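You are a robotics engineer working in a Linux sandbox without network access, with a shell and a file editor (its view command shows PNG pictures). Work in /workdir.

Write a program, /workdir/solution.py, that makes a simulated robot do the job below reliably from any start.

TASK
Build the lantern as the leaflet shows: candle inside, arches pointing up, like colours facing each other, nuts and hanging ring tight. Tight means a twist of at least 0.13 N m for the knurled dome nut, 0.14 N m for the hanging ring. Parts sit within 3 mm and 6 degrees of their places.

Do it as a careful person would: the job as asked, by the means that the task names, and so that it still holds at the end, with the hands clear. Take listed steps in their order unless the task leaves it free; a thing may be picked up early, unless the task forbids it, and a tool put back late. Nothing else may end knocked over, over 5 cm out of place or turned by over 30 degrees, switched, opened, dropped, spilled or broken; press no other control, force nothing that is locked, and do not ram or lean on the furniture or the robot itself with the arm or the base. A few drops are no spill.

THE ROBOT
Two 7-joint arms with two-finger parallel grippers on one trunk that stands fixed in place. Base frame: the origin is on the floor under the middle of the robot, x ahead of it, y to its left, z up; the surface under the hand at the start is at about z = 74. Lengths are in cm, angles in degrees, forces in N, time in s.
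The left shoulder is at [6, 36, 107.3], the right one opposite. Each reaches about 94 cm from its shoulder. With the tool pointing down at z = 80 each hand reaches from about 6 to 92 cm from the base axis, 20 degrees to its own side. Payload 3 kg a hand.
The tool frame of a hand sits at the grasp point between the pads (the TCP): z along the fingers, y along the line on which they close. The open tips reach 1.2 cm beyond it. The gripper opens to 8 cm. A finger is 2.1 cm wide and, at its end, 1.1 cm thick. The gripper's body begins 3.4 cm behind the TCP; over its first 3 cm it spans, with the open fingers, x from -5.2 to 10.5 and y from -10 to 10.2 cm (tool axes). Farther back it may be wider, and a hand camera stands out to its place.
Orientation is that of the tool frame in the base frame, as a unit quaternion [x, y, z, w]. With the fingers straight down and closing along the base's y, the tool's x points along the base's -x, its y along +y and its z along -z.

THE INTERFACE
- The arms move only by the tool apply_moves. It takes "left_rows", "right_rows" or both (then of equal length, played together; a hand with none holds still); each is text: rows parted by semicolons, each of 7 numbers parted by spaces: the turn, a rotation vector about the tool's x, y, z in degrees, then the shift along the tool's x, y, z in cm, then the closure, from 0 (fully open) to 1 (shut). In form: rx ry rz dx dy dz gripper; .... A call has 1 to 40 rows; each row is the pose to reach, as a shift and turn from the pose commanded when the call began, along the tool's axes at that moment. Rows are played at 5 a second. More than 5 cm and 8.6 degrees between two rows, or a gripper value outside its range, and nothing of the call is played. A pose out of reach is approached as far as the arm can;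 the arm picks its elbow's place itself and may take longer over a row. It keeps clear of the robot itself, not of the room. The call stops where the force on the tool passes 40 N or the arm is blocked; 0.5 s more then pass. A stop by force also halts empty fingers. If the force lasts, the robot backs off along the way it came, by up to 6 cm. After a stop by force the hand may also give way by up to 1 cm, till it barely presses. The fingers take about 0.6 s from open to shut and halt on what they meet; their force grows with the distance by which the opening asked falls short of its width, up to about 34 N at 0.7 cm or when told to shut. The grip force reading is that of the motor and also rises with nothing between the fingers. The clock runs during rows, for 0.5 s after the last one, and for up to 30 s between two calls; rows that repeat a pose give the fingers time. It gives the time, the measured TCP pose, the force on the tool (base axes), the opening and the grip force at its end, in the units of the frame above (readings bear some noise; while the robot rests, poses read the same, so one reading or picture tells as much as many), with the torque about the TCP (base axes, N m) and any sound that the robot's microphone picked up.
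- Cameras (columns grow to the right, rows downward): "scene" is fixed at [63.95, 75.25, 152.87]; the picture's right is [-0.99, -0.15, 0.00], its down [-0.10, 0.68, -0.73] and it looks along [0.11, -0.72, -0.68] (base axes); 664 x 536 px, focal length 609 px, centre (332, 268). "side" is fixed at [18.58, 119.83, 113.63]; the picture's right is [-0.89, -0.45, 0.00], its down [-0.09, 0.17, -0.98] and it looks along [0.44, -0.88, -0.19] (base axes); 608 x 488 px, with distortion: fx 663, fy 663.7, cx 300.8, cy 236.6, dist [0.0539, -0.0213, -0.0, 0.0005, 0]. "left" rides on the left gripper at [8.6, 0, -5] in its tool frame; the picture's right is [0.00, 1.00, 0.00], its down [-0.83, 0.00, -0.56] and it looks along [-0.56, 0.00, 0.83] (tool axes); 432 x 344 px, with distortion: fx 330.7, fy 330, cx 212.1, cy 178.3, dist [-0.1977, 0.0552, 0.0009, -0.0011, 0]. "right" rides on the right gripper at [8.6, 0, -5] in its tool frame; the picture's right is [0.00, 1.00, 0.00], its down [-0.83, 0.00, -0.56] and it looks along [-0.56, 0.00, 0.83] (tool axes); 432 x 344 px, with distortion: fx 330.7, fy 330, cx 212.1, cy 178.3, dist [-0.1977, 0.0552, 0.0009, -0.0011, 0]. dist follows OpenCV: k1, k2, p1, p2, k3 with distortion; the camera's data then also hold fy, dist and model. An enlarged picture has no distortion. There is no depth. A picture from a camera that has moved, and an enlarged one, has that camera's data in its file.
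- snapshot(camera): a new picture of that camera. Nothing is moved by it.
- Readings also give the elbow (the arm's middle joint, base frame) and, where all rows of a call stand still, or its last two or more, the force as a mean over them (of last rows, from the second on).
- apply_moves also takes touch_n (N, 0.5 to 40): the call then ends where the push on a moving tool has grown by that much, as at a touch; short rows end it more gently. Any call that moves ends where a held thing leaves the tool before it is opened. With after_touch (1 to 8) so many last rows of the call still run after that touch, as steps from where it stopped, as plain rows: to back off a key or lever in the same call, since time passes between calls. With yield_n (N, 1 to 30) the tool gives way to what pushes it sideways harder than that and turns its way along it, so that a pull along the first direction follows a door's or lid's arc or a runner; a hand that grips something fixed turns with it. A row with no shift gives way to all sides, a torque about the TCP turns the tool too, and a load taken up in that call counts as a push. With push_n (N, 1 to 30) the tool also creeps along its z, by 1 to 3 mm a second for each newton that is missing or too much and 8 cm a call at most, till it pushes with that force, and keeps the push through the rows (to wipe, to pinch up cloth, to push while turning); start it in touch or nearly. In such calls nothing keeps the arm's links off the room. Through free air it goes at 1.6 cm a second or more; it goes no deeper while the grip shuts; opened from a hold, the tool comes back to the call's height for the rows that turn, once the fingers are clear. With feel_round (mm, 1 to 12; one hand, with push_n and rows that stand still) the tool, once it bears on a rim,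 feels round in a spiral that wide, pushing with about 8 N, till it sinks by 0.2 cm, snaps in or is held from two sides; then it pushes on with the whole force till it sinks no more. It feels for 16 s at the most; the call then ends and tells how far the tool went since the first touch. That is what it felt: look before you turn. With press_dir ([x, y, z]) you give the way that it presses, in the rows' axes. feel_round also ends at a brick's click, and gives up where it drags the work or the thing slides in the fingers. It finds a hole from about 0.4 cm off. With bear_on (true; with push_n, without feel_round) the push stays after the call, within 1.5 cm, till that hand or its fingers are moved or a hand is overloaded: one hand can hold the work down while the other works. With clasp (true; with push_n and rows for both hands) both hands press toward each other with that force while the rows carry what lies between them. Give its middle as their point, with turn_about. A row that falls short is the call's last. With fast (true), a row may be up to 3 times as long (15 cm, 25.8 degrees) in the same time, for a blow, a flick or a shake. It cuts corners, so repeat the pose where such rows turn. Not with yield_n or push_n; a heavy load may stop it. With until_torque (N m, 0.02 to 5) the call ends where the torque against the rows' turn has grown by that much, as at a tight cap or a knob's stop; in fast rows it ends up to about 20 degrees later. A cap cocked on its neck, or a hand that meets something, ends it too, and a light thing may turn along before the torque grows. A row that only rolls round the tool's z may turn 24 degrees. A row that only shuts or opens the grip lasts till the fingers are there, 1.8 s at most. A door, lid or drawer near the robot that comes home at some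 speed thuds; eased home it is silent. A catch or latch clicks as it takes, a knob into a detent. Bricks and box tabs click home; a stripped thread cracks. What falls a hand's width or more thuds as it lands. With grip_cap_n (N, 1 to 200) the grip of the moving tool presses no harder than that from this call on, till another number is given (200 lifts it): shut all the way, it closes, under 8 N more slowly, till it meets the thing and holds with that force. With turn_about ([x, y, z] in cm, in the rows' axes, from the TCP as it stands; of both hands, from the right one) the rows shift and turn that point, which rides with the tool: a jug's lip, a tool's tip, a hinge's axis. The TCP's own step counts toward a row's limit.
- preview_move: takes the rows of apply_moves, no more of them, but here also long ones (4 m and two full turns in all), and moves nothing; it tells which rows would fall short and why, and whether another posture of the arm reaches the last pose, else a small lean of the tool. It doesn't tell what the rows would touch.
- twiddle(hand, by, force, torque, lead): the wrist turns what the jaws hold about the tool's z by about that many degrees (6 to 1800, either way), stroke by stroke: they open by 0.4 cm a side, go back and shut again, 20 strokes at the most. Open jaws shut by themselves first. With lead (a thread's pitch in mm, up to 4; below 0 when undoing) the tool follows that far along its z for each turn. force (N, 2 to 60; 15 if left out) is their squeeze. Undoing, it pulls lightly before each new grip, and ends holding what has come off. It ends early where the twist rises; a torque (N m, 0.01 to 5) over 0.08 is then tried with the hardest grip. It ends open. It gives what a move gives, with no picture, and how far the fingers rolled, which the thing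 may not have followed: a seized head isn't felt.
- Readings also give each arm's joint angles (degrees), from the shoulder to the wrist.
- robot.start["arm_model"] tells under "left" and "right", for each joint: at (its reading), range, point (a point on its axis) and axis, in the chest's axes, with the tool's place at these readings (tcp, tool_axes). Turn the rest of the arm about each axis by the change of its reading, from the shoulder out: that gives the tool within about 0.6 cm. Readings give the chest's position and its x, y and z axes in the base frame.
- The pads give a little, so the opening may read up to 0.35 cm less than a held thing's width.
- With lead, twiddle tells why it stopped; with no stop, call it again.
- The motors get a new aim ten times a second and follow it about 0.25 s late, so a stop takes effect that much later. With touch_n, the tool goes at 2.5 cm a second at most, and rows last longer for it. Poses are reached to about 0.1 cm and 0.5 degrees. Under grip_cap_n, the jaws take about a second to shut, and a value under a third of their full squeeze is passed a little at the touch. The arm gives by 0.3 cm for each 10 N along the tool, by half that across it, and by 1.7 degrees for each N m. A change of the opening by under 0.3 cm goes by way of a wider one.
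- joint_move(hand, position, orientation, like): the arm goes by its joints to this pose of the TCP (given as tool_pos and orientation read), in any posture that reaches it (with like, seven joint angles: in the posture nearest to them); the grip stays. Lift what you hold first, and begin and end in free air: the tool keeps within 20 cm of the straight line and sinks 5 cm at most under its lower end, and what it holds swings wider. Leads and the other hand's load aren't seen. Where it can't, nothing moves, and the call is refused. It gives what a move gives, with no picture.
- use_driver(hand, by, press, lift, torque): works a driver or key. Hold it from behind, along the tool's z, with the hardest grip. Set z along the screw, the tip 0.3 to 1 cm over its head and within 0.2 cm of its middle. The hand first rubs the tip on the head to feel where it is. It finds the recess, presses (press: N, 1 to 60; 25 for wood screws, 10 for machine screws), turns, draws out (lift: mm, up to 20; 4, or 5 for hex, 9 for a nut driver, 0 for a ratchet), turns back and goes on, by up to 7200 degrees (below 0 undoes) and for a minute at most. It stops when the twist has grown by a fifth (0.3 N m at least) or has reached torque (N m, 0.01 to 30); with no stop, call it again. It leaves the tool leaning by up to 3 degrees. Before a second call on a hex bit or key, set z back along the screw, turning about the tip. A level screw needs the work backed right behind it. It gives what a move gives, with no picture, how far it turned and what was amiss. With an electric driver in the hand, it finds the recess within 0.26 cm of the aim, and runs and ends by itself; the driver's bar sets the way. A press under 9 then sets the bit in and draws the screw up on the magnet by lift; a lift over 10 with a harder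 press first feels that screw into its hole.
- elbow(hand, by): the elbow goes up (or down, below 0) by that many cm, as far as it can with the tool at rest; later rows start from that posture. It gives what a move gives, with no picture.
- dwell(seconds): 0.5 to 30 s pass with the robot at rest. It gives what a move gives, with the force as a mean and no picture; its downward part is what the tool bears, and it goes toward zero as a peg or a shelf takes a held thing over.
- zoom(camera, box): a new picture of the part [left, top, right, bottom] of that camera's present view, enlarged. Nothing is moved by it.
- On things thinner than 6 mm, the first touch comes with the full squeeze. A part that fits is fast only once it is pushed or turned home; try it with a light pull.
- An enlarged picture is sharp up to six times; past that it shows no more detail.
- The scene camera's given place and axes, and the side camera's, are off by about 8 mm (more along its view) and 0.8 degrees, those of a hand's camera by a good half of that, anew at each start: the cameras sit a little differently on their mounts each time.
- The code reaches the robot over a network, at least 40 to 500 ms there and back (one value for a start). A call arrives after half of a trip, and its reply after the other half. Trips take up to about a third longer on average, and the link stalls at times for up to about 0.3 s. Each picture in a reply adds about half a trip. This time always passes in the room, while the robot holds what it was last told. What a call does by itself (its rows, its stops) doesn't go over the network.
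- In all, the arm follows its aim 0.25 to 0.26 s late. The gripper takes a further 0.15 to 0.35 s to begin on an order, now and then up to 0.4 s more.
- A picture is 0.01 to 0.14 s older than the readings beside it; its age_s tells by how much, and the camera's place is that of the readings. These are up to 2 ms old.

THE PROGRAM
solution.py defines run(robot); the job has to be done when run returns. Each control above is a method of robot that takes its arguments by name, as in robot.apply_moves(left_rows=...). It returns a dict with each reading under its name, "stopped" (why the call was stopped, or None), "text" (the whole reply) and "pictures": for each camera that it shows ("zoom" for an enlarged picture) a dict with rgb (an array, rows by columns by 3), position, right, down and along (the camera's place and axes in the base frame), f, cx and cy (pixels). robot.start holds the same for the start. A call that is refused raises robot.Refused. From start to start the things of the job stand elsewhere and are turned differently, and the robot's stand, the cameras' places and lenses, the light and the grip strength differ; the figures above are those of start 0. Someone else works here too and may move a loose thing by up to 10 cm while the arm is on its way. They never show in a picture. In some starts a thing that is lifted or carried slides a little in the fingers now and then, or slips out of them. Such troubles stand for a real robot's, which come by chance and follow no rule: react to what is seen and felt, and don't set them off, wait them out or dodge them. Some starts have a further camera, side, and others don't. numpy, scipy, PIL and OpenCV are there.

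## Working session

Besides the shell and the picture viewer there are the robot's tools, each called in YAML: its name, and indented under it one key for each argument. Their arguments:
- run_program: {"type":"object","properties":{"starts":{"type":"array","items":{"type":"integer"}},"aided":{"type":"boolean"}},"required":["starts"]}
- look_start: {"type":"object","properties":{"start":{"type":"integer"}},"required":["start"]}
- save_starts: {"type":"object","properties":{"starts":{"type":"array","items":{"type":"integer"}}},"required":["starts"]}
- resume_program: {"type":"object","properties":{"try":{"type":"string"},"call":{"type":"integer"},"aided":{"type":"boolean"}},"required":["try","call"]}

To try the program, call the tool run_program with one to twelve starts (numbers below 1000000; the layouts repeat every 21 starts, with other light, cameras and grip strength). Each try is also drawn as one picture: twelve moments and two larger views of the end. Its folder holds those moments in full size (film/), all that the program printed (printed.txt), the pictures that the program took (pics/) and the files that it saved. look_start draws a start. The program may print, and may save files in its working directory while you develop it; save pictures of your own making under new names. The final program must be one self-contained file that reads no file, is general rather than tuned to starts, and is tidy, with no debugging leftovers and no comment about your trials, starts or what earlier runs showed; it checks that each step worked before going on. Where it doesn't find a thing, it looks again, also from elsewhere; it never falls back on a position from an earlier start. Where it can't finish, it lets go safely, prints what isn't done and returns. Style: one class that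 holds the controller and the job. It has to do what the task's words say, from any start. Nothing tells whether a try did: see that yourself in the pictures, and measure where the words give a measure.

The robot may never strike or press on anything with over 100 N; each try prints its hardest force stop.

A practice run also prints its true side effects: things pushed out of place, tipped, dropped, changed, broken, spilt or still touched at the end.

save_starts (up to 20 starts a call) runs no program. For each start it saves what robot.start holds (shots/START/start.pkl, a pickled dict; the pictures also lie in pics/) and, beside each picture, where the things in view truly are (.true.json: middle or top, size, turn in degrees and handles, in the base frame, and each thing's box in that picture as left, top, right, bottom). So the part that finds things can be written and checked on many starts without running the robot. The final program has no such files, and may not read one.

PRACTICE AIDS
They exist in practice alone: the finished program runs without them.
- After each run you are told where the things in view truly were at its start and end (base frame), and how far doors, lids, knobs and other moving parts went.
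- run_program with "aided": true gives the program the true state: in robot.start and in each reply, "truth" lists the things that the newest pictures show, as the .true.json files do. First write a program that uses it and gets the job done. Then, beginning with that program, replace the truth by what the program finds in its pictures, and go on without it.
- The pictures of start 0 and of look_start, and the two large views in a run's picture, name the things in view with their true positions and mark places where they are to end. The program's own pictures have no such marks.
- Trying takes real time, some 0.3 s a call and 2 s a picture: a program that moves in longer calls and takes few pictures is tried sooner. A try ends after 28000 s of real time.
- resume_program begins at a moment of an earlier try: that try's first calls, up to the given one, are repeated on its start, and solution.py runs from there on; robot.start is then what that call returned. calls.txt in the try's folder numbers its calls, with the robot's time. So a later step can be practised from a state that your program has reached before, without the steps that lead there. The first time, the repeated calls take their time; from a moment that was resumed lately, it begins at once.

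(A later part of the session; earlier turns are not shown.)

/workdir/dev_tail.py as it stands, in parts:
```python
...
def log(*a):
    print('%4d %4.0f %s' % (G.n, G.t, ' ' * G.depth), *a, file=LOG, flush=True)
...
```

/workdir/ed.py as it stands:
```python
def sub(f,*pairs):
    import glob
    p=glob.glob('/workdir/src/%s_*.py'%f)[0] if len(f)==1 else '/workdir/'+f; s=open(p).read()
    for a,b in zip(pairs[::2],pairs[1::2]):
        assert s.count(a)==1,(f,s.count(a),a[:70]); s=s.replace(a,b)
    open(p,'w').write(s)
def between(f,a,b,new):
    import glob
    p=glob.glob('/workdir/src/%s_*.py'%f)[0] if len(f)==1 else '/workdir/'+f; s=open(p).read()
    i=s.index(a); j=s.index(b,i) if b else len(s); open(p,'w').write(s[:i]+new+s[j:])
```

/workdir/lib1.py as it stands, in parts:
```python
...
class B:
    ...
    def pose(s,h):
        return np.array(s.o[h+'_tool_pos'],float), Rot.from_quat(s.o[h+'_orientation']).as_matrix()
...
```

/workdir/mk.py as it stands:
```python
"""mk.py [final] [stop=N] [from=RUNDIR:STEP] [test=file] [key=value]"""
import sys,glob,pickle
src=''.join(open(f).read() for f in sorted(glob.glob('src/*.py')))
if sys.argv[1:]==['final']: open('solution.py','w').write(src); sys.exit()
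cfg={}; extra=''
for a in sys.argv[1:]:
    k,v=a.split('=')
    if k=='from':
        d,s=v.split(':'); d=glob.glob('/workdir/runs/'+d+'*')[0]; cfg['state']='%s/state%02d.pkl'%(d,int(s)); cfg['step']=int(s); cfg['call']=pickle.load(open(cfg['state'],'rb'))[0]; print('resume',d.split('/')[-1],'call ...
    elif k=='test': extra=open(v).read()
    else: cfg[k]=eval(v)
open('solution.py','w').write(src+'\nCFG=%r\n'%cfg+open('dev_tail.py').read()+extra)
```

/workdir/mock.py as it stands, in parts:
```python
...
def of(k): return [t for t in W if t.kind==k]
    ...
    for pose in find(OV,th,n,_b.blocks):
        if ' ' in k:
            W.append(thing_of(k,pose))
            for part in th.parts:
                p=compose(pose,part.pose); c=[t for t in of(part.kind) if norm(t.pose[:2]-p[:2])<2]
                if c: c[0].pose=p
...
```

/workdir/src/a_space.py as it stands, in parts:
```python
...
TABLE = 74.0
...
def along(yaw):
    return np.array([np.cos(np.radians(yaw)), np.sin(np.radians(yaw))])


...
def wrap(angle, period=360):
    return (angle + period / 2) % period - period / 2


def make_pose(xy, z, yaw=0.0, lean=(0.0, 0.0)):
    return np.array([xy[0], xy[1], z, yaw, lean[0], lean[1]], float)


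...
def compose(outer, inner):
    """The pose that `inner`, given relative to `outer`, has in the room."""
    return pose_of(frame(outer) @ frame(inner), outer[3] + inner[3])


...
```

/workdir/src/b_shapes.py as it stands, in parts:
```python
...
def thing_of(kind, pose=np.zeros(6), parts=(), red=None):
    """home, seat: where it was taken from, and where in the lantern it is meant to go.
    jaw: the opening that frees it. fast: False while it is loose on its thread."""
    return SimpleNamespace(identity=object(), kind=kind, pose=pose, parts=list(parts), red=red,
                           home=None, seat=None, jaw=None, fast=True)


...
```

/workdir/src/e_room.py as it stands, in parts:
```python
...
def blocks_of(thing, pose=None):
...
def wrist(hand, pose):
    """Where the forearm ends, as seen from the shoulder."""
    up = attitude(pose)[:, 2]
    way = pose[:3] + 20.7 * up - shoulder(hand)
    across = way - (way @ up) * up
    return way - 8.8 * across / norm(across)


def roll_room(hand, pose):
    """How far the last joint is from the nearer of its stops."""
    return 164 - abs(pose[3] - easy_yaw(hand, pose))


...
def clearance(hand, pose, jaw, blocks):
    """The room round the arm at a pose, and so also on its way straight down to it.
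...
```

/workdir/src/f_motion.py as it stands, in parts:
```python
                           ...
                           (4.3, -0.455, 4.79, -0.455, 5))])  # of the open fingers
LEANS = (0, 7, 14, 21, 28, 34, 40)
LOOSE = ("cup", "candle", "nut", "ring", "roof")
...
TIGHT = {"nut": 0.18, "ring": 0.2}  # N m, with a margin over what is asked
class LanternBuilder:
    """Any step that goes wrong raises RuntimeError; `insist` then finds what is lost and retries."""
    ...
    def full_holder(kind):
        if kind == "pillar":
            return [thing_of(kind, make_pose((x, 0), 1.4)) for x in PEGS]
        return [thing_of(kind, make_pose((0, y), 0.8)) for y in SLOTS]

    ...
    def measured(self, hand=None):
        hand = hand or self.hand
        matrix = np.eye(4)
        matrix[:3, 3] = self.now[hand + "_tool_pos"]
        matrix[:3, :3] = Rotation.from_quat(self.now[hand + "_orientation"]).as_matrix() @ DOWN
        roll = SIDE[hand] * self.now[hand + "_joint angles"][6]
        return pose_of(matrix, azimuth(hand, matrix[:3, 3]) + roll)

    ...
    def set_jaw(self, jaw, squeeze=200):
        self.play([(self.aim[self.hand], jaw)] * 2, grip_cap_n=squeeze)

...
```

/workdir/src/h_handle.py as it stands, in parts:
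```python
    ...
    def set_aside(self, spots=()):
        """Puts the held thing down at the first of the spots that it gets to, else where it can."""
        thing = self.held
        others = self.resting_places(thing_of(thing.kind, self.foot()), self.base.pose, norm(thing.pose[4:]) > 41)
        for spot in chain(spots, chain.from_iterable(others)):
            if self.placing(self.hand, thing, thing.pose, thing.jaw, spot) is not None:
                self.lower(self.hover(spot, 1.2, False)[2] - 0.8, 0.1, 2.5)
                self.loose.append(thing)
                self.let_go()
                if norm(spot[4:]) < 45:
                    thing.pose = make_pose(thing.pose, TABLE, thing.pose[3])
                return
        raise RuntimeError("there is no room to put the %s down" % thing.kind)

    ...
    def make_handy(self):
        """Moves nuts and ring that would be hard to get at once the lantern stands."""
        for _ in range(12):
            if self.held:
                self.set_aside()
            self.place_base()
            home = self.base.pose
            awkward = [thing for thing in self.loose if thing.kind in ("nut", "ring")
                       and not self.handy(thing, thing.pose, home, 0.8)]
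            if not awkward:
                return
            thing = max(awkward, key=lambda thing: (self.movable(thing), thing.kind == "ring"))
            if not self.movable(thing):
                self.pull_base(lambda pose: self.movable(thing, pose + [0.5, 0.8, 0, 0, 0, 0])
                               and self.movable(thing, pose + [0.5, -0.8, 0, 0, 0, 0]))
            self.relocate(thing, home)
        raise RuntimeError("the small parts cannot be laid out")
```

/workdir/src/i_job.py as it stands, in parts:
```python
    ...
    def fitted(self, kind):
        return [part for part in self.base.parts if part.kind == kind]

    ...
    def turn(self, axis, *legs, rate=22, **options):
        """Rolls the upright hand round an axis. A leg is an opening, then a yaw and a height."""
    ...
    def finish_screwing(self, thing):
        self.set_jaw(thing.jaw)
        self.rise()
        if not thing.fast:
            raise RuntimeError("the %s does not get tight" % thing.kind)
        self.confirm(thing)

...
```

```bash
cd /workdir; python3 - <<'EOF'
from ed import *
sub('mock.py',"""        if ' ' in k:
""","""        if ' ' in k:
            ps=of(k.split()[0])
            if len(ps)==4: pose=make_pose(np.mean([t.pose for t in ps],0),TABLE,ps[0].pose[3]+wrap(pose[3]-ps[0].pose[3],90)*0+90*round((pose[3]-ps[0].pose[3])/90))
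""")
EOF
V=1 timeout 100 python3 -u mock.py 20 | grep -v Trouble | grep -n "pillar\|start\|built" | cut -c1-170 | head -12; python3 - <<'EOF'
from vt import *
board=thing_of('pillar board',make_pose((85.95,-21.55),74,-124),LanternBuilder.full_holder('pillar'))
for parts in (4,1):
  board.parts=board.parts[:parts]
  bl=blocks_of(board); p=compose(board.pose,board.parts[0].pose); print(p)
  bl=bl[norm(bl[:,:2]-p[:2],axis=1)>1]
  for lean in (28,34,40,46):
    for k in range(4):
      yaw=wrap(-124+90*k-60)+60
      for s in (1,-1):
        tool=make_pose(p,85.2,yaw,s*lean*along(yaw))
        if norm(wrist('right',tool))<73: print(parts,lean,yaw,s,'%.1f'%norm(wrist('right',tool)),'%.2f'%clearance('right',tool,3.4,bl),roll_room('right',tool))
EOF
```

```text
19:  374 grip right pillar  [ 90.31 -15.08  85.2  146.    33.16 -22.37] [  6.3    0.    -7.51 -90.    40.     0.  ]
20:  408 confirm right pillar  
21:  424 grip right pillar  [ 87.4  -19.39  85.2  146.    17.41 -11.74] [  3.51  -0.    -9.15 -90.    21.    -0.  ]
22:  459 confirm right pillar  
23:  475 grip right pillar  [ 84.5  -23.71  85.2   56.     3.91   5.8 ] [-1.19  0.   -9.73 -0.   -7.    0.  ]
24:  506 confirm right pillar  
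25:  522 grip right pillar  [ 81.59 -28.02  85.2   56.     0.     0.  ] [ 0.   0.  -9.8 -0.  -0.  -0. ]
26:  553 confirm right pillar  
47:The lantern is built.
48:start 20 robot s 1542 calls 567 cpu 22 in place 16 of 16
[  90.31  -15.08   75.4  -124.     -0.     -0.  ]
4 28 236.0 -1 71.9 0.83 -13.06705494084676
4 28 -34.0 1 72.5 1.14 71.06705494084676
4 28 56.0 1 71.9 -1.44 161.06705494084676
4 28 146.0 -1 72.5 1.14 76.93294505915324
4 34 236.0 -1 71.0 0.22 -13.06705494084676
4 34 -34.0 1 71.7 1.03 71.06705494084676
4 34 56.0 1 71.0 -2.60 161.06705494084676
4 34 146.0 -1 71.7 1.03 76.93294505915324
4 40 236.0 -1 70.2 -0.34 -13.06705494084676
4 40 -34.0 1 71.0 0.95 71.06705494084676
4 40 56.0 1 70.2 -2.61 161.06705494084676
4 40 146.0 -1 71.0 0.95 76.93294505915324
4 46 236.0 -1 69.6 -0.74 -13.06705494084676
4 46 -34.0 1 70.4 0.90 71.06705494084676
4 46 56.0 1 69.6 -2.70 161.06705494084676
4 46 146.0 -1 70.4 0.90 76.93294505915324
[  90.31  -15.08   75.4  -124.     -0.     -0.  ]
1 28 236.0 -1 71.9 1.83 -13.06705494084676
1 28 -34.0 1 72.5 2.77 71.06705494084676
1 28 56.0 1 71.9 -0.47 161.06705494084676
1 28 146.0 -1 72.5 3.27 76.93294505915324
1 34 236.0 -1 71.0 1.28 -13.06705494084676
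1 34 -34.0 1 71.7 2.73 71.06705494084676
1 34 56.0 1 71.0 -1.49 161.06705494084676
1 34 146.0 -1 71.7 3.23 76.93294505915324
1 40 236.0 -1 70.2 0.77 -13.06705494084676
1 40 -34.0 1 71.0 2.70 71.06705494084676
1 40 56.0 1 70.2 -1.96 161.06705494084676
1 40 146.0 -1 71.0 3.20 76.93294505915324
1 46 236.0 -1 69.6 0.32 -13.06705494084676
1 46 -34.0 1 70.4 2.67 71.06705494084676
1 46 56.0 1 69.6 -2.06 161.06705494084676
1 46 146.0 -1 70.4 3.17 76.93294505915324
```

```bash
cd /workdir; python3 - <<'EOF'
from ed import *
sub('f','LEANS = (0, 7, 14, 21, 28, 34, 40)','LEANS = (0, 7, 14, 21, 28, 34, 40, 46)')
sub('h','norm(thing.pose[4:]) > 41','norm(thing.pose[4:]) > 47')
sub('i','''        for _ in range(12):
            self.turn(axis, (2.6, middle + 35, low))
            self.set_jaw(0)
            nut.fast = not self.turn(axis, (0, middle - 35, low), rate=3, until_torque=TIGHT["nut"])
            if nut.fast:
                break
        self.finish_screwing(nut)
''','''        nut.fast = self.tighten_nut(axis, middle, low)
        self.finish_screwing(nut)

    def tighten_nut(self, axis, middle, low):
        for _ in range(12):
            self.turn(axis, (2.6, middle + 35, low))
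            self.set_jaw(0)
            if not self.turn(axis, (0, middle - 35, low), rate=3, until_torque=TIGHT["nut"]):
                return True
        return False
''')
EOF
cat > t_tight.py <<'EOF'
def tighten_nut(self, axis, middle, low):
    k = len(self.fitted('nut')) - 1
    rate = (3, 8, 1.5, 15)[k]
    for tq in (.10, .14, .18, .22):
        for rep in range(4 if tq == .10 else 2):
            self.turn(axis, (2.6, middle + 35, low)); self.set_jaw(0)
            log('try', tq, 'rate', rate)
            hit = not self.turn(axis, (0, middle - 35, low), rate=rate, until_torque=tq)
            if hit: break
        if not hit: break
    if k == 3:
        self.turn(axis, (2.6, middle + 20, low))
        self.now.update(self.robot.twiddle(hand=self.hand, by=35, force=60, torque=0.2))
        log('twiddle', [l for l in self.now['text'].split('\n') if not l.startswith(('left_', 'right_', 'chest'))])
        self.aim[self.hand] = self.measured(); self.turn(axis, (2.6, middle, low))
    return True
LanternBuilder.tighten_nut = tighten_nut
EOF
python3 mk.py test=t_tight.py maxn=1500; python3 -c "import solution"; (for n in 1 5 6 7 8 9 10 11 13 14 16 17 18; do timeout 400 python3 -u mock.py $n 0.2 2>&1 | cut -c1-160 | tail -n 25; done > m_a.txt 2>&1 &)
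```

```text
(no output)
```

run_program:
  starts: [20,0,3,10]
  aided: true

```text
start 20: the program ran to its end; ended at 943 s after 464 calls; force stops 0; side effects: none; picture: runs/024_start20/film.png
truly, at the start (base frame, cm): lantern base middle [72.4, 3.5, 80.6], turned -96.0 degrees; grooved pillar middle [90.3, -15.1, 80.6], turned -124.0 degrees; grooved pillar middle [87.4, -19.4, 80.6], turned -124.0 degrees; grooved pillar middle [84.5, -23.7, 80.6], turned -124.0 degrees; grooved pillar middle [81.6, -28.0, 80.6], turned -124.0 degrees; red glazed panel middle [66.2, 37.2, 80.0], turned -16.0 degrees; green glazed panel middle [63.6, 28.0, 80.0], turned -16.0 degrees; red glazed panel middle [64.9, 32.6, 80.0], turned -16.0 degrees; green glazed panel middle [62.3, 23.4, 80.0], turned -16.0 degrees; candle cup middle [59.8, 13.6, 75.0], turned -79.0 degrees; candle middle [75.9, 14.4, 76.5], turned -108.0 degrees; lantern roof middle [65.5, -28.6, 76.5], turned -89.0 degrees; knurled dome nut middle [62.2, -2.0, 75.0], turned -55.0 degrees; knurled dome nut middle [73.0, -9.1, 75.0], turned -117.0 degrees; knurled dome nut middle [73.9, -17.6, 75.0], turned -103.0 degrees; knurled dome nut middle [59.2, -13.0, 75.0], turned -56.0 degrees
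truly, at the end (base frame, cm): lantern base middle [66.0, 0.2, 80.6], turned -98.0 degrees; grooved pillar middle [61.2, -3.3, 80.8], turned -98.0 degrees; grooved pillar middle [62.4, 5.0, 80.8], turned 171.0 degrees; grooved pillar middle [69.5, -4.5, 80.8], turned -98.0 degrees; grooved pillar middle [70.7, 3.8, 80.8], turned -98.0 degrees; red glazed panel middle [66.6, 4.4, 80.8], turned -8.0 degrees; green glazed panel middle [63.6, 28.0, 80.0], turned -16.0 degrees; red glazed panel middle [65.3, -4.0, 80.8], turned -9.0 degrees; green glazed panel middle [57.3, 11.1, 74.1], turned -46.0 degrees; candle cup middle [66.0, 0.3, 76.6], turned -73.0 degrees; candle middle [66.1, 0.2, 78.5], turned -147.0 degrees; lantern roof middle [65.5, -28.6, 76.5], turned -89.0 degrees; knurled dome nut middle [63.0, -15.9, 75.0], turned -112.0 degrees; knurled dome nut middle [74.9, -12.1, 75.0], turned -111.0 degrees; knurled dome nut middle [73.9, -17.6, 75.0], turned -103.0 degrees; knurled dome nut middle [69.1, -15.9, 75.0], turned -109.0 degrees
Trouble: the cup met something on its way down.
Trouble: the panel slipped out of the fingers.
Trouble: the panel cannot be brought within easy reach.
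Trouble: the panel cannot be brought within easy reach.
Trouble: the panel cannot be brought within easy reach.
Trouble: the panel cannot be brought within easy reach.
Trouble: the panel cannot be brought within easy reach.
Trouble: the panel cannot be brought within easy reach.
Trouble: the panel cannot be brought within easy reach.
Not done: fit a green panel, fit a green panel, put the roof on, tighten a nut, tighten a nut, tighten a nut, tighten a nut, tighten the ring.

start 0: the program ran to its end; ended at 2432 s after 978 calls; force stops 0; side effects: none; picture: runs/024_start0/film.png
truly, at the start (base frame, cm): lantern base middle [70.5, 2.1, 80.6], turned -77.0 degrees; grooved pillar middle [78.7, -13.7, 80.6], turned -92.0 degrees; grooved pillar middle [78.5, -18.9, 80.6], turned -92.0 degrees; grooved pillar middle [78.3, -24.1, 80.6], turned -92.0 degrees; grooved pillar middle [78.2, -29.3, 80.6], turned -92.0 degrees; red glazed panel middle [82.4, 37.8, 80.0], turned -24.0 degrees; green glazed panel middle [78.6, 29.0, 80.0], turned -24.0 degrees; red glazed panel middle [80.5, 33.4, 80.0], turned -24.0 degrees; green glazed panel middle [76.7, 24.6, 80.0], turned -24.0 degrees; candle cup middle [63.9, 14.1, 75.0], turned -67.0 degrees; candle middle [81.4, 9.0, 76.5], turned -107.0 degrees; lantern roof middle [64.1, -33.3, 76.5], turned -90.0 degrees; knurled dome nut middle [61.0, -12.8, 75.0], turned -84.0 degrees; knurled dome nut middle [71.8, -24.6, 75.0], turned -87.0 degrees; knurled dome nut middle [65.4, -10.2, 75.0], turned -55.0 degrees; knurled dome nut middle [64.2, -21.6, 75.0], turned -118.0 degrees
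truly, at the end (base frame, cm): lantern base middle [78.5, -9.1, 81.8], turned -108.0 degrees; grooved pillar middle [83.8, -6.5, 80.7], turned -108.0 degrees; grooved pillar middle [81.3, -14.1, 83.2], turned -108.0 degrees; grooved pillar middle [75.8, -3.9, 80.7], turned -108.0 degrees; grooved pillar middle [73.3, -11.5, 83.2], turned -109.0 degrees; red glazed panel middle [82.5, -10.2, 81.9], turned -108.0 degrees; green glazed panel middle [79.8, -5.1, 80.6], turned -18.0 degrees; red glazed panel middle [74.6, -7.7, 81.9], turned -108.0 degrees; green glazed panel middle [77.4, -12.8, 83.2], turned -18.0 degrees; candle cup middle [78.1, -10.3, 78.0], turned -101.0 degrees; candle middle [79.8, -7.4, 79.0], turned -108.0 degrees; lantern roof middle [79.2, -6.8, 89.3], turned -18.0 degrees; knurled dome nut middle [76.4, -2.0, 87.0], turned -65.0 degrees; knurled dome nut middle [82.0, -12.2, 89.5], turned 95.0 degrees; knurled dome nut middle [67.0, -14.2, 75.0], turned -46.0 degrees; knurled dome nut middle [74.0, -9.6, 89.5], turned 155.0 degrees
Trouble: the rows must be a list of 1 to 40 entries.
Trouble: the base is not where it was.
Trouble: the rows must be a list of 1 to 40 entries.
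Trouble: the base is not where it was.
Trouble: the base is not to be found.
Trouble: the base is not to be found.
Trouble: the base is not to be found.
Trouble: the base is not to be found.
Not done: tighten a nut, tighten a nut, tighten the ring.

start 3: the program ran to its end; ended at 1342 s after 675 calls; force stops 0; side effects: none; picture: runs/024_start3/film.png
truly, at the start (base frame, cm): lantern base middle [73.3, 1.6, 80.6], turned -88.0 degrees; grooved pillar middle [89.0, -20.2, 80.6], turned -125.0 degrees; grooved pillar middle [86.0, -24.5, 80.6], turned -125.0 degrees; grooved pillar middle [83.0, -28.7, 80.6], turned -125.0 degrees; grooved pillar middle [80.0, -33.0, 80.6], turned -125.0 degrees; red glazed panel middle [81.8, 34.5, 80.0], turned 6.0 degrees; green glazed panel middle [82.8, 25.0, 80.0], turned 6.0 degrees; red glazed panel middle [82.3, 29.7, 80.0], turned 6.0 degrees; green glazed panel middle [83.4, 20.2, 80.0], turned 6.0 degrees; candle cup middle [60.5, 2.0, 75.0], turned -116.0 degrees; candle middle [82.6, 10.7, 76.5], turned -107.0 degrees; lantern roof middle [62.8, -32.8, 76.5], turned -105.0 degrees; knurled dome nut middle [75.0, -12.0, 75.0], turned -102.0 degrees; knurled dome nut middle [57.1, -16.2, 75.0], turned -101.0 degrees; knurled dome nut middle [80.7, -8.4, 75.0], turned -115.0 degrees; knurled dome nut middle [68.8, -20.8, 75.0], turned -61.0 degrees
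truly, at the end (base frame, cm): lantern base middle [67.2, 2.0, 80.6], turned -73.0 degrees; grooved pillar middle [61.9, 4.9, 80.8], turned -163.0 degrees; grooved pillar middle [64.4, -3.2, 80.8], turned -73.0 degrees; grooved pillar middle [72.4, -0.8, 80.8], turned -73.0 degrees; grooved pillar middle [70.0, 7.3, 80.8], turned -71.0 degrees; red glazed panel middle [71.2, 3.2, 80.8], turned -73.0 degrees; green glazed panel middle [74.9, 12.7, 74.1], turned -41.0 degrees; red glazed panel middle [63.2, 0.9, 80.8], turned -73.0 degrees; green glazed panel middle [65.9, 6.1, 80.8], turned 16.0 degrees; candle cup middle [67.2, 2.0, 76.6], turned -159.0 degrees; candle middle [67.2, 2.1, 78.5], turned 134.0 degrees; lantern roof middle [62.8, -32.8, 76.5], turned -105.0 degrees; knurled dome nut middle [75.0, -12.0, 75.0], turned -102.0 degrees; knurled dome nut middle [57.1, -16.2, 75.0], turned -101.0 degrees; knurled dome nut middle [79.1, -16.0, 75.0], turned -127.0 degrees; knurled dome nut middle [68.8, -20.8, 75.0], turned -61.0 degrees
Trouble: the hand was stopped on its way.
Trouble: not all things are to be seen.
Trouble: not all things are to be seen.
Trouble: the panel slipped out of the fingers.
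Trouble: the panel cannot be brought within easy reach.
Trouble: the panel cannot be brought within easy reach.
Trouble: the panel cannot be brought within easy reach.
Trouble: the panel cannot be brought within easy reach.
Trouble: the panel cannot be brought within easy reach.
Trouble: the panel cannot be brought within easy reach.
Trouble: the panel cannot be brought within easy reach.
Not done: fit a green panel, put the roof on, tighten a nut, tighten a nut, tighten a nut, tighten a nut, tighten the ring.

start 10: the program ran to its end; ended at 2139 s after 936 calls; force stops 0; side effects: none; picture: runs/024_start10/film.png
truly, at the start (base frame, cm): lantern base middle [70.9, -1.9, 80.6], turned -96.0 degrees; grooved pillar middle [81.0, -17.3, 80.6], turned -76.0 degrees; grooved pillar middle [82.2, -22.3, 80.6], turned -76.0 degrees; grooved pillar middle [83.4, -27.4, 80.6], turned -76.0 degrees; grooved pillar middle [84.6, -32.4, 80.6], turned -76.0 degrees; red glazed panel middle [73.8, 37.7, 80.0], turned -28.0 degrees; green glazed panel middle [69.3, 29.2, 80.0], turned -28.0 degrees; red glazed panel middle [71.5, 33.5, 80.0], turned -28.0 degrees; green glazed panel middle [67.0, 25.0, 80.0], turned -28.0 degrees; candle cup middle [60.2, 9.7, 75.0], turned -120.0 degrees; candle middle [81.8, 7.4, 76.5], turned -103.0 degrees; lantern roof middle [69.0, -33.5, 76.5], turned -86.0 degrees; knurled dome nut middle [57.2, -13.9, 75.0], turned -107.0 degrees; knurled dome nut middle [59.2, -10.0, 75.0], turned -109.0 degrees; knurled dome nut middle [64.6, -15.3, 75.0], turned -119.0 degrees; knurled dome nut middle [69.6, -11.2, 75.0], turned -125.0 degrees
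truly, at the end (base frame, cm): lantern base middle [84.4, -10.7, 81.3], turned -81.0 degrees; grooved pillar middle [81.0, -15.5, 82.2], turned -80.0 degrees; grooved pillar middle [79.7, -7.2, 82.2], turned -81.0 degrees; grooved pillar middle [89.2, -14.2, 80.8], turned -81.0 degrees; grooved pillar middle [87.9, -5.9, 80.8], turned 9.0 degrees; red glazed panel middle [83.9, -6.6, 81.5], turned 9.0 degrees; green glazed panel middle [88.6, -10.0, 80.8], turned -81.0 degrees; red glazed panel middle [85.2, -14.9, 81.5], turned 9.0 degrees; green glazed panel middle [80.4, -11.4, 82.2], turned -81.0 degrees; candle cup middle [83.9, -10.8, 77.3], turned -128.0 degrees; candle middle [83.7, -9.9, 79.5], turned -29.0 degrees; lantern roof middle [85.7, -10.5, 89.2], turned -81.0 degrees; knurled dome nut middle [82.1, -15.3, 88.8], turned -156.0 degrees; knurled dome nut middle [90.3, -14.0, 87.4], turned -79.0 degrees; knurled dome nut middle [65.0, -24.1, 75.0], turned -127.0 degrees; knurled dome nut middle [80.8, -7.1, 88.8], turned -47.0 degrees
Trouble: the nut was not gripped.
Trouble: the rows must be a list of 1 to 40 entries.
Trouble: the base is not where it was.
Trouble: the rows must be a list of 1 to 40 entries.
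Trouble: the base is not where it was.
Trouble: the base is not to be found.
Trouble: the base is not to be found.
Trouble: the base is not to be found.
Trouble: the hand was stopped on its way.
Not done: tighten a nut, tighten a nut, tighten the ring.
```

```bash
cd /workdir; grep -n "fit_roof" runs/024_start0/log.txt; awk '/fit_roof/{f=1} f' runs/024_start0/log.txt | cut -c1-210 | awk '/ turn True/{n++; if (n%4!=1 && !t) next} /try/{t=1} /fit_nut/{t=0} {print}' | head -130
```

```text
248: 561 1164  fit_roof l
 561 1164  fit_roof l
 566 1178      ~ base [ 63.8    4.49  74.01 -22.53] moved [-0.06 -0.03 -0.04] seen 0.93 true d=[0.1  0.01] z=74.0 dyaw=1 tilt=0
 566 1178      ~ pillar [ 58.33   2.24  75.63 -23.26] moved [ 0.   -0.01  0.24] seen 0.93 true d=[ 0.07 -0.04] z=75.6 dyaw=0 tilt=0
 566 1178      ~ pillar [ 61.51  10.02  75.63 -22.5 ] moved [ 0.   -0.02  0.44] seen 0.96 true d=[ 0.09 -0.02] z=75.6 dyaw=1 tilt=0
 566 1178      ~ pillar [ 66.09  -0.97  75.58 -22.48] moved [ 0.  -0.   0.1] seen 0.96 true d=[ 0.01 -0.03] z=75.6 dyaw=0 tilt=0
 566 1178      ~ pillar [ 69.25   6.83  75.58 -21.51] moved [-0.01  0.02  0.49] seen 0.93 true d=[ 0.05 -0.03] z=75.6 dyaw=-0 tilt=0
 570 1187       ~ roof [ 64.01 -33.31  74.13   0.22] moved [0.21 0.09 0.22] seen 0.98 true d=[0.09 0.01] z=74.0 dyaw=-0 tilt=0
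 570 1187       located roof [ 64.01 -33.31  74.     0.22   0.     0.  ] true d=[0.09 0.01] z=74.0 dyaw=-0 tilt=0
 570 1187      grip r roof view
 584 1209       gripped True [ 64.   -33.38  77.82  45.39  -0.13   0.32] w 2.34 34.0 offset [  0.    0.   -3.9 -45.   -0.   -0. ]
 587 1214     ~ held roof [  0.09  -0.01  -3.83 -45.19  -0.18  -0.03] moved [ 0.05 -0.01 -0.01 -0.04 -0.03] seen 0.68 true d=[0.03 0.02] z=88.3 dyaw=0 tilt=1
 594 1223     hover tool [ 63.83   4.39  89.93 112.66  -0.1    0.15] foot miss [-0.03  0.06  1.59] [0.06 0.42]
 596 1229    . r [63.85  4.44 89.96] F [-0.1, 0.3, -1.7] T 0.0 w 2.34 {'touch_n': 3.5} stopped in row 5 (right hand): the force on the tool changed by as much as was asked; the commanded pose now lies on the ro
 597 1230     let go roof [63.82  4.57 86.13 67.66  0.06  0.42]
 601 1237      ~ base [ 63.71   4.52  74.14 -22.4 ] moved [-0.08  0.03  0.13] seen 0.87 true d=[ 0.19 -0.02] z=74.0 dyaw=0 tilt=0
 601 1237     ~ roof [ 63.71   4.51  86.24 -22.41] moved [-0.01 -0.   -0.01] seen 0.99 true d=[ 0.09 -0.01] z=86.1 dyaw=0 tilt=0
 601 1237  == step 13 done True cpu 4
 601 1237  fit_nut r
 605 1245       ~ nut [ 64.1  -21.59  74.1    0.  ] moved [0.1  0.01 0.  ] seen 0.80 true d=[ 0.1  -0.01] z=74.0 dyaw=-118 tilt=0
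 605 1245       located nut [ 64.1  -21.59  74.     0.     0.     0.  ] true d=[ 0.1  -0.01] z=74.0 dyaw=-118 tilt=0
 605 1245      grip r nut view
 616 1268       gripped True [ 64.11 -21.61  75.4   60.    -0.02   0.26] w 1.7 33.6 offset [  0.     0.    -1.45 -60.    -0.    -0.  ]
 619 1272     ~ held nut [  0.01  -0.    -1.45 -60.    -0.21  -0.  ] moved [ 0.   -0.   -0.05  0.    0.  ] seen 0.90 true d=[-0.03  0.03] z=92.6 dyaw=-118 tilt=0
 622 1278     hover tool [58.22  2.23 88.75 22.6   0.2   0.08] foot miss [-0.   -0.01  0.53] [0.32 0.25]
 623 1283    . r [58.31  2.18 88.52] F [0.2, 0.3, -0.4] T 0.0 w 1.7 {'touch_n': 2.5} stopped in row 19 (right hand): the force on the tool changed by as much as was asked; the commanded pose now lies on the row
 625 1289    turn True [ 58.28   2.21  88.41 -27.66] w 1.69 10.1 F [-1.1, 2.6, 0.4] T 0.0 | [58.3, 2.2, 87.9] 78.0 [87.0, 88.9] | [63.8, 4.5, 80.6] -113.0
 629 1309    turn True [ 58.26   2.15  88.32 -27.66] w 1.7 10.6 F [-0.3, 1.8, -0.5] T 0.01 | [58.2, 2.2, 87.8] 37.0 [86.9, 88.8] | [63.7, 4.4, 80.6] -113.0
 633 1328    turn True [ 58.21   2.15  88.26 -27.66] w 1.71 9.9 F [-0.4, 1.2, 0.4] T -0.04 | [58.2, 2.2, 87.7] 0.0 [86.8, 88.7] | [63.7, 4.4, 80.6] -113.0
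 637 1349    turn True [ 58.23   2.13  88.26 -27.18] w 1.76 9.6 F [-0.3, -0.1, 2.6] T -0.04 | [58.2, 2.2, 87.7] -33.0 [86.7, 88.6] | [63.7, 4.4, 80.6] -113.0
 641 1369    turn True [ 58.27   2.16  88.08 -27.54] w 1.75 9.7 F [-0.9, -0.9, 0.3] T 0.0 | [58.2, 2.2, 87.6] -69.0 [86.6, 88.5] | [63.7, 4.4, 80.6] -113.0
 645 1389    turn True [ 58.3    2.16  87.93 -27.29] w 1.73 9.8 F [-1.2, -3.3, -0.1] T 0.02 | [58.2, 2.2, 87.5] -107.0 [86.5, 88.5] | [63.7, 4.4, 80.6] -113.0
 648 1398   try 0.1 rate 3
 649 1401    . r [58.2   2.15 87.87] F [-0.8, 0.4, 0.2] T 0.01 w 1.66 {'until_torque': 0.1} stopped in row 6 (right hand): the torque grew by the amount asked; the commanded pose is now the measured one
 649 1401    turn False [58.2   2.15 87.87 47.13] w 1.66 33.7 F [-0.8, 0.4, 0.2] T 0.01 | [58.2, 2.2, 87.5] 167.0 [86.5, 88.4] | [63.7, 4.4, 80.6] -113.0
 650 1403    turn True [58.32  2.17 87.9  57.49] w 2.56 0.1 F [-0.3, 0.1, -0.1] T 0.0 | [58.2, 2.2, 87.5] 167.0 [86.5, 88.4] | [63.7, 4.4, 80.6] -113.0
 651 1404   try 0.14 rate 3
 652 1407    . r [58.31  2.19 87.9 ] F [0.8, 0.3, -0.3] T -0.14 w 1.64 {'until_torque': 0.14} stopped in row 6 (right hand): the torque grew by the amount asked; the commanded pose is now the measured one
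 652 1407    turn False [58.31  2.19 87.9  46.16] w 1.64 34.2 F [0.8, 0.3, -0.3] T -0.14 | [58.3, 2.1, 87.5] 158.0 [86.5, 88.4] | [63.8, 4.4, 80.6] -113.0
 653 1409    turn True [58.38  2.13 87.93 57.9 ] w 2.65 0.0 F [-0.6, 0.5, 0.8] T -0.02 | [58.3, 2.1, 87.5] 159.0 [86.5, 88.4] | [63.8, 4.4, 80.6] -113.0
 654 1410   try 0.18 rate 3
 655 1413    . r [58.3   2.19 87.91] F [0.2, -0.7, 1.2] T -0.05 w 1.63 {'until_torque': 0.18} stopped in row 7 (right hand): the torque grew by the amount asked; the commanded pose is now the measured one
 655 1413    turn False [58.3   2.19 87.91 42.2 ] w 1.63 34.5 F [0.2, -0.7, 1.2] T -0.05 | [58.2, 2.1, 87.5] 155.0 [86.5, 88.4] | [63.8, 4.3, 80.6] -113.0
 656 1415    turn True [58.35  2.19 87.86 58.  ] w 2.63 0.0 F [-0.3, -0.5, 0.0] T 0.0 | [58.2, 2.1, 87.5] 155.0 [86.5, 88.4] | [63.8, 4.3, 80.6] -113.0
 657 1416   try 0.22 rate 3
 658 1421    . r [58.37  2.17 87.88] F [0.4, 0.1, 0.5] T -0.08 w 1.66 {'until_torque': 0.22} stopped in row 10 (right hand): the torque grew by the amount asked; the commanded pose is now the measured one
 658 1421    turn False [58.37  2.17 87.88 35.17] w 1.66 34.4 F [0.4, 0.1, 0.5] T -0.08 | [58.3, 2.1, 87.5] 149.0 [86.5, 88.4] | [63.8, 4.3, 80.6] -113.0
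 664 1430     ~ base [ 63.65   4.31  74.14 -23.3 ] moved [-0.06 -0.21 -0.9 ] seen 0.87 true d=[ 0.15 -0.01] z=74.0 dyaw=0 tilt=0
 664 1430    ~ nut [  58.21    2.11   86.51 -158.3 ] moved [ 0.08 -0.    0.  ] seen 0.86 true d=[ 0.09 -0.01] z=86.5 dyaw=-53 tilt=0
 664 1430  == step 14 done True cpu 4
 664 1430  fit_nut r
 668 1440       ~ nut [ 60.92 -16.    74.03  -2.96] moved [-0.05  0.02  0.  ] seen 0.85 true d=[ 0.08 -0.  ] z=74.0 dyaw=-84 tilt=0
 668 1440       located nut [ 60.92 -16.    74.    -2.96   0.     0.  ] true d=[ 0.08 -0.  ] z=74.0 dyaw=-84 tilt=0
 668 1440      grip r nut view
 682 1466       gripped True [ 60.9  -16.03  75.37  72.02   0.09   0.07] w 1.63 34.1 offset [  0.    -0.    -1.45 -75.    -0.    -0.  ]
 685 1471     ~ held nut [  0.05   0.01  -1.45 -74.98  -0.09  -0.  ] moved [ 0.01  0.01 -0.08  0.    0.  ] seen 0.88 true d=[ 0.05 -0.08] z=92.6 dyaw=-84 tilt=1
 689 1478     hover tool [ 61.48   9.78  88.75 111.7   -0.03   0.09] foot miss [0.01 0.01 0.46] [ 0.03 -0.09]
 690 1483    . r [61.42  9.76 88.37] F [-1.0, 0.1, -0.2] T 0.03 w 1.64 {'touch_n': 2.5} stopped in row 18 (right hand): the force on the tool changed by as much as was asked; the commanded pose now lies on the 
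 694 1499    turn True [61.4   9.79 88.35 60.93] w 1.73 10.0 F [-1.0, 2.4, 0.7] T -0.06 | [61.4, 9.8, 87.9] -22.0 [86.9, 88.8] | [63.7, 4.3, 80.6] -112.0
 698 1519    turn True [61.36  9.75 88.26 61.34] w 1.71 10.1 F [0.8, -0.2, -0.2] T -0.03 | [61.4, 9.8, 87.8] -61.0 [86.8, 88.8] | [63.7, 4.3, 80.6] -112.0
 702 1540    turn True [61.35  9.73 88.31 61.49] w 1.69 9.7 F [-1.2, 0.6, 2.0] T -0.02 | [61.4, 9.8, 87.7] -98.0 [86.7, 88.7] | [63.7, 4.3, 80.6] -112.0
 706 1560    turn True [61.37  9.76 88.21 61.08] w 1.67 9.8 F [-3.9, -0.5, 2.8] T 0.01 | [61.4, 9.9, 87.6] -140.0 [86.6, 88.6] | [63.6, 4.4, 80.6] -113.0
 710 1580    turn True [61.33  9.76 88.12 61.34] w 1.72 9.9 F [-2.8, 0.6, -0.4] T -0.01 | [61.4, 9.8, 87.5] -179.0 [86.5, 88.5] | [63.6, 4.3, 80.6] -113.0
 714 1598    turn True [ 61.43   9.68  87.98 146.76] w 2.58 0.0 F [-0.7, 0.7, 0.0] T -0.02 | [61.4, 9.9, 87.5] -50.0 [86.5, 88.4] | [63.6, 4.3, 80.6] -114.0
 715 1600   try 0.1 rate 8
 716 1601    . r [61.42  9.78 87.98] F [0.6, -1.3, 1.4] T 0.03 w 1.65 {'until_torque': 0.1} stopped in row 4 (right hand): the torque grew by the amount asked; the commanded pose is now the measured one
 716 1601    turn False [ 61.42   9.78  87.98 136.06] w 1.65 34.2 F [0.6, -1.3, 1.4] T 0.03 | [61.4, 9.8, 87.5] -66.0 [86.5, 88.4] | [63.5, 4.3, 80.6] -113.0
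 717 1603    turn True [ 61.34   9.79  87.84 146.54] w 2.61 0.1 F [-0.7, 0.1, -0.6] T 0.01 | [61.4, 9.8, 87.5] -66.0 [86.5, 88.4] | [63.5, 4.3, 80.6] -113.0
 718 1605   try 0.14 rate 8
 719 1606    . r [61.35  9.79 87.84] F [-0.4, -1.3, 1.5] T -0.03 w 1.62 {'until_torque': 0.14} stopped in row 4 (right hand): the torque grew by the amount asked; the commanded pose is now the measured one
 719 1606    turn False [ 61.35   9.79  87.84 137.18] w 1.62 34.0 F [-0.4, -1.3, 1.5] T -0.03 | [61.3, 9.8, 87.5] -65.0 [86.5, 88.4] | [63.5, 4.3, 80.6] -113.0
 720 1608    turn True [ 61.38   9.8   87.87 146.54] w 2.63 0.1 F [0.0, 0.3, 0.4] T -0.03 | [61.3, 9.8, 87.5] -65.0 [86.5, 88.4] | [63.5, 4.3, 80.6] -113.0
 721 1609   try 0.18 rate 8
 722 1611    . r [61.42  9.76 87.86] F [-0.3, 1.7, -0.1] T -0.02 w 1.61 {'until_torque': 0.18} stopped in row 4 (right hand): the torque grew by the amount asked; the commanded pose is now the measured one
 722 1611    turn False [ 61.42   9.76  87.86 135.08] w 1.61 34.3 F [-0.3, 1.7, -0.1] T -0.02 | [61.3, 9.9, 87.5] -67.0 [86.5, 88.4] | [63.5, 4.3, 80.6] -113.0
 723 1613    turn True [ 61.42   9.76  87.87 146.9 ] w 2.65 0.0 F [-0.1, 0.4, 0.1] T -0.01 | [61.3, 9.9, 87.5] -65.0 [86.5, 88.4] | [63.5, 4.3, 80.6] -113.0
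 724 1614   try 0.22 rate 8
 725 1616    . r [61.49  9.74 87.87] F [1.2, -0.5, 0.6] T -0.06 w 1.61 {'until_torque': 0.22} stopped in row 4 (right hand): the torque grew by the amount asked; the commanded pose is now the measured one
 725 1616    turn False [ 61.49   9.74  87.87 129.59] w 1.61 33.5 F [1.2, -0.5, 0.6] T -0.06 | [61.3, 9.9, 87.5] -72.0 [86.5, 88.4] | [63.5, 4.4, 80.6] -114.0
 731 1625     ~ base [ 63.34   4.39  74.14 -23.95] moved [-0.31  0.08 -0.65] seen 0.79 true d=[0.16 0.01] z=74.0 dyaw=-0 tilt=0
 731 1625    ~ nut [ 61.26   9.95  86.48 111.05] moved [0.05 0.02 0.  ] seen 0.85 true d=[ 0.04 -0.05] z=86.5 dyaw=177 tilt=0
 731 1625  == step 15 done True cpu 4
 731 1625  fit_nut r
 735 1634       ~ nut [ 75.03 -37.92  73.98  42.9 ] moved [0.03 0.06 0.  ] seen 0.73 true d=[-0.03 -0.08] z=74.0 dyaw=-87 tilt=0
 735 1634       located nut [ 75.03 -37.92  74.    42.9    0.     0.  ] true d=[-0.03 -0.08] z=74.0 dyaw=-87 tilt=0
 735 1634      grip r nut view
 749 1660       gripped True [ 75.   -37.91  75.48 -77.09  -0.09   0.07] w 1.64 34.2 offset [  0.     0.    -1.45 120.    -0.    -0.  ]
 753 1669     ~ held nut [  0.02   0.    -1.52 119.99   0.09  -0.  ] moved [ 0.    0.   -0.04  0.    0.  ] seen 0.88 true d=[-0.   -0.03] z=92.7 dyaw=-87 tilt=0
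 760 1680     hover tool [ 65.48  -1.17  88.82 111.05   0.03  -0.08] foot miss [-0.02 -0.01  0.49] [-0.06  0.24]
 761 1684    . r [65.46 -1.22 88.63] F [-1.2, -2.4, -0.5] T -0.03 w 1.64 {'touch_n': 2.5} stopped in row 16 (right hand): the force on the tool changed by as much as was asked; the commanded pose now lies on th
 763 1690    turn True [65.44 -1.21 88.42 60.67] w 1.68 10.1 F [2.7, 0.5, -0.2] T 0.0 | [65.4, -1.3, 87.9] 0.0 [86.9, 88.9] | [63.4, 4.3, 80.6] -115.0
 767 1710    turn True [65.47 -1.17 88.39 60.41] w 1.73 10.1 F [3.0, 0.6, 2.2] T -0.02 | [65.4, -1.2, 87.8] -42.0 [86.9, 88.8] | [63.4, 4.4, 80.6] -115.0
 771 1729    turn True [65.42 -1.2  88.26 60.67] w 1.76 9.8 F [1.6, 1.0, 1.0] T -0.03 | [65.4, -1.2, 87.7] -81.0 [86.8, 88.7] | [63.4, 4.4, 80.6] -115.0
 775 1750    turn True [65.44 -1.16 88.28 61.08] w 1.73 10.3 F [-0.4, -0.3, 2.0] T -0.01 | [65.4, -1.2, 87.7] -120.0 [86.7, 88.6] | [63.4, 4.4, 80.6] -115.0
 779 1769    turn True [65.44 -1.22 88.11 60.77] w 1.76 9.8 F [0.3, -2.0, 0.6] T -0.04 | [65.4, -1.2, 87.6] -159.0 [86.6, 88.5] | [63.4, 4.4, 80.6] -115.0
 783 1792    turn True [65.41 -1.16 87.94 60.67] w 1.73 10.0 F [1.9, 1.6, 0.0] T 0.0 | [65.4, -1.2, 87.5] 161.0 [86.5, 88.5] | [63.4, 4.4, 80.6] -116.0
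 786 1801   try 0.1 rate 1.5
 787 1802  fit_nut r
 791 1808    ~ base [ 65.88   6.69  74.04 -23.89] moved [2.53 2.3  0.05] seen 0.16 true d=[  4.52 -11.49] z=74.0 dyaw=23 tilt=0
 791 1808    !! measure_lantern the base is not where it was
 791 1808   hunt r base
 797 1824    ~ recognised base [70.22 -4.8  74.04 88.63  0.    0.  ] true d=[0.18 0.  ] z=74.0 dyaw=0 tilt=0 {'name': 'lantern base', 'centre': [70.4, -4.8, 80.6], 'size': [11.6, 11.6, 13.3], 'yaw': -91.0, 'til
 797 1824  fit_nut r
 801 1836    ~ base [70.24 -4.81 74.11 -1.17] moved [ 0.02 -0.01  0.2 ] seen 0.74 true d=[0.16 0.01] z=74.0 dyaw=0 tilt=0
 805 1853    turn True [74.39 -8.96 88.41 84.09] w 1.73 10.5 F [0.6, 0.6, 0.3] T 0.07 | [74.4, -9.2, 87.5] 122.0 [86.5, 88.4] | [70.3, -4.8, 80.6] -92.0
 809 1873    turn True [74.36 -9.05 88.33 83.92] w 1.73 11.6 F [-1.0, -0.5, 0.1] T -0.04 | [74.4, -9.1, 87.5] 119.0 [86.5, 88.4] | [70.3, -4.7, 80.6] -92.0
 813 1892    turn True [74.34 -9.1  88.2  83.68] w 1.72 11.2 F [2.6, 0.0, 0.5] T -0.05 | [74.3, -9.1, 87.5] 115.0 [86.5, 88.4] | [70.3, -4.7, 80.6] -92.0
 817 1911    turn True [74.35 -8.91 88.18 83.92] w 1.71 10.9 F [0.0, -0.5, 0.6] T -0.01 | [74.4, -9.1, 87.5] 113.0 [86.5, 88.4] | [70.3, -4.7, 80.6] -92.0
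 821 1931    turn True [74.37 -8.99 88.07 84.  ] w 1.68 10.2 F [0.0, 1.5, -0.4] T -0.02 | [74.4, -9.1, 87.5] 112.0 [86.5, 88.4] | [70.4, -4.7, 80.6] -93.0
 825 1950    turn True [74.4  -8.96 88.06 83.68] w 1.68 10.3 F [1.9, -0.5, -0.1] T -0.01 | [74.4, -9.1, 87.5] 111.0 [86.5, 88.4] | [70.4, -4.7, 80.6] -93.0
 827 1954   try 0.1 rate 1.5
 828 1955  fit_nut r
 832 1961    ~ base [ 71.39  -3.1   74.07 -13.31] moved [  1.15   1.72 -12.14] seen 0.18 true d=[ 7.11 -6.  ] z=73.7 dyaw=-5 tilt=18
 832 1961    !! measure_lantern the base is not where it was
 832 1961   hunt r base
 838 1976    ~ recognised base None  {'name': 'lantern base', 'centre': [78.5, -9.1, 81.8], 'size': [11.6, 11.6, 13.3], 'yaw': -108.0, 'tilt': 18, 'foot_top_z': [73.7, 89.8]}
 845 1998    ~ recognised base None  {'name': 'lantern base', 'centre': [78.5, -9.1, 81.8], 'size': [11.6, 11.6, 13.3], 'yaw': -108.0, 'tilt': 18, 'foot_top_z': [73.7, 89.8]}
 853 2025    ~ recognised base None  {'name': 'lantern base', 'centre': [78.5, -9.1, 81.8], 'size': [11.6, 11.6, 13.3], 'yaw': -108.0, 'tilt': 18, 'foot_top_z': [73.7, 89.8]}
 860 2050    ~ recognised base None  {'name': 'lantern base', 'centre': [78.5, -9.1, 81.8], 'size': [11.6, 11.6, 13.3], 'yaw': -108.0, 'tilt': 18, 'foot_top_z': [73.7, 89.8]}
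 867 2072    ~ recognised base None  {'name': 'lantern base', 'centre': [78.5, -9.1, 81.8], 'size': [11.6, 11.6, 13.3], 'yaw': -108.0, 'tilt': 18, 'foot_top_z': [73.7, 89.8]}
 867 2072    !! hunt the base is not to be found
 867 2072   hunt r base
 874 2095    ~ recognised base None  {'name': 'lantern base', 'centre': [78.5, -9.1, 81.8], 'size': [11.6, 11.6, 13.3], 'yaw': -108.0, 'tilt': 18, 'foot_top_z': [73.7, 89.8]}
 881 2118    ~ recognised base None  {'name': 'lantern base', 'centre': [78.5, -9.1, 81.8], 'size': [11.6, 11.6, 13.3], 'yaw': -108.0, 'tilt': 18, 'foot_top_z': [73.7, 89.8]}
 889 2146    ~ recognised base None  {'name': 'lantern base', 'centre': [78.5, -9.1, 81.8], 'size': [11.6, 11.6, 13.3], 'yaw': -108.0, 'tilt': 18, 'foot_top_z': [73.7, 89.8]}
 896 2171    ~ recognised base None  {'name': 'lantern base', 'centre': [78.5, -9.1, 81.8], 'size': [11.6, 11.6, 13.3], 'yaw': -108.0, 'tilt': 18, 'foot_top_z': [73.7, 89.8]}
 903 2193    ~ recognised base None  {'name': 'lantern base', 'centre': [78.5, -9.1, 81.8], 'size': [11.6, 11.6, 13.3], 'yaw': -108.0, 'tilt': 18, 'foot_top_z': [73.7, 89.8]}
 903 2193    !! hunt the base is not to be found
 903 2193   hunt r base
 910 2215    ~ recognised base None  {'name': 'lantern base', 'centre': [78.5, -9.1, 81.8], 'size': [11.6, 11.6, 13.3], 'yaw': -108.0, 'tilt': 18, 'foot_top_z': [73.7, 89.8]}
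 917 2235    ~ recognised base None  {'name': 'lantern base', 'centre': [78.5, -9.1, 81.8], 'size': [11.6, 11.6, 13.3], 'yaw': -108.0, 'tilt': 18, 'foot_top_z': [73.7, 89.8]}
```

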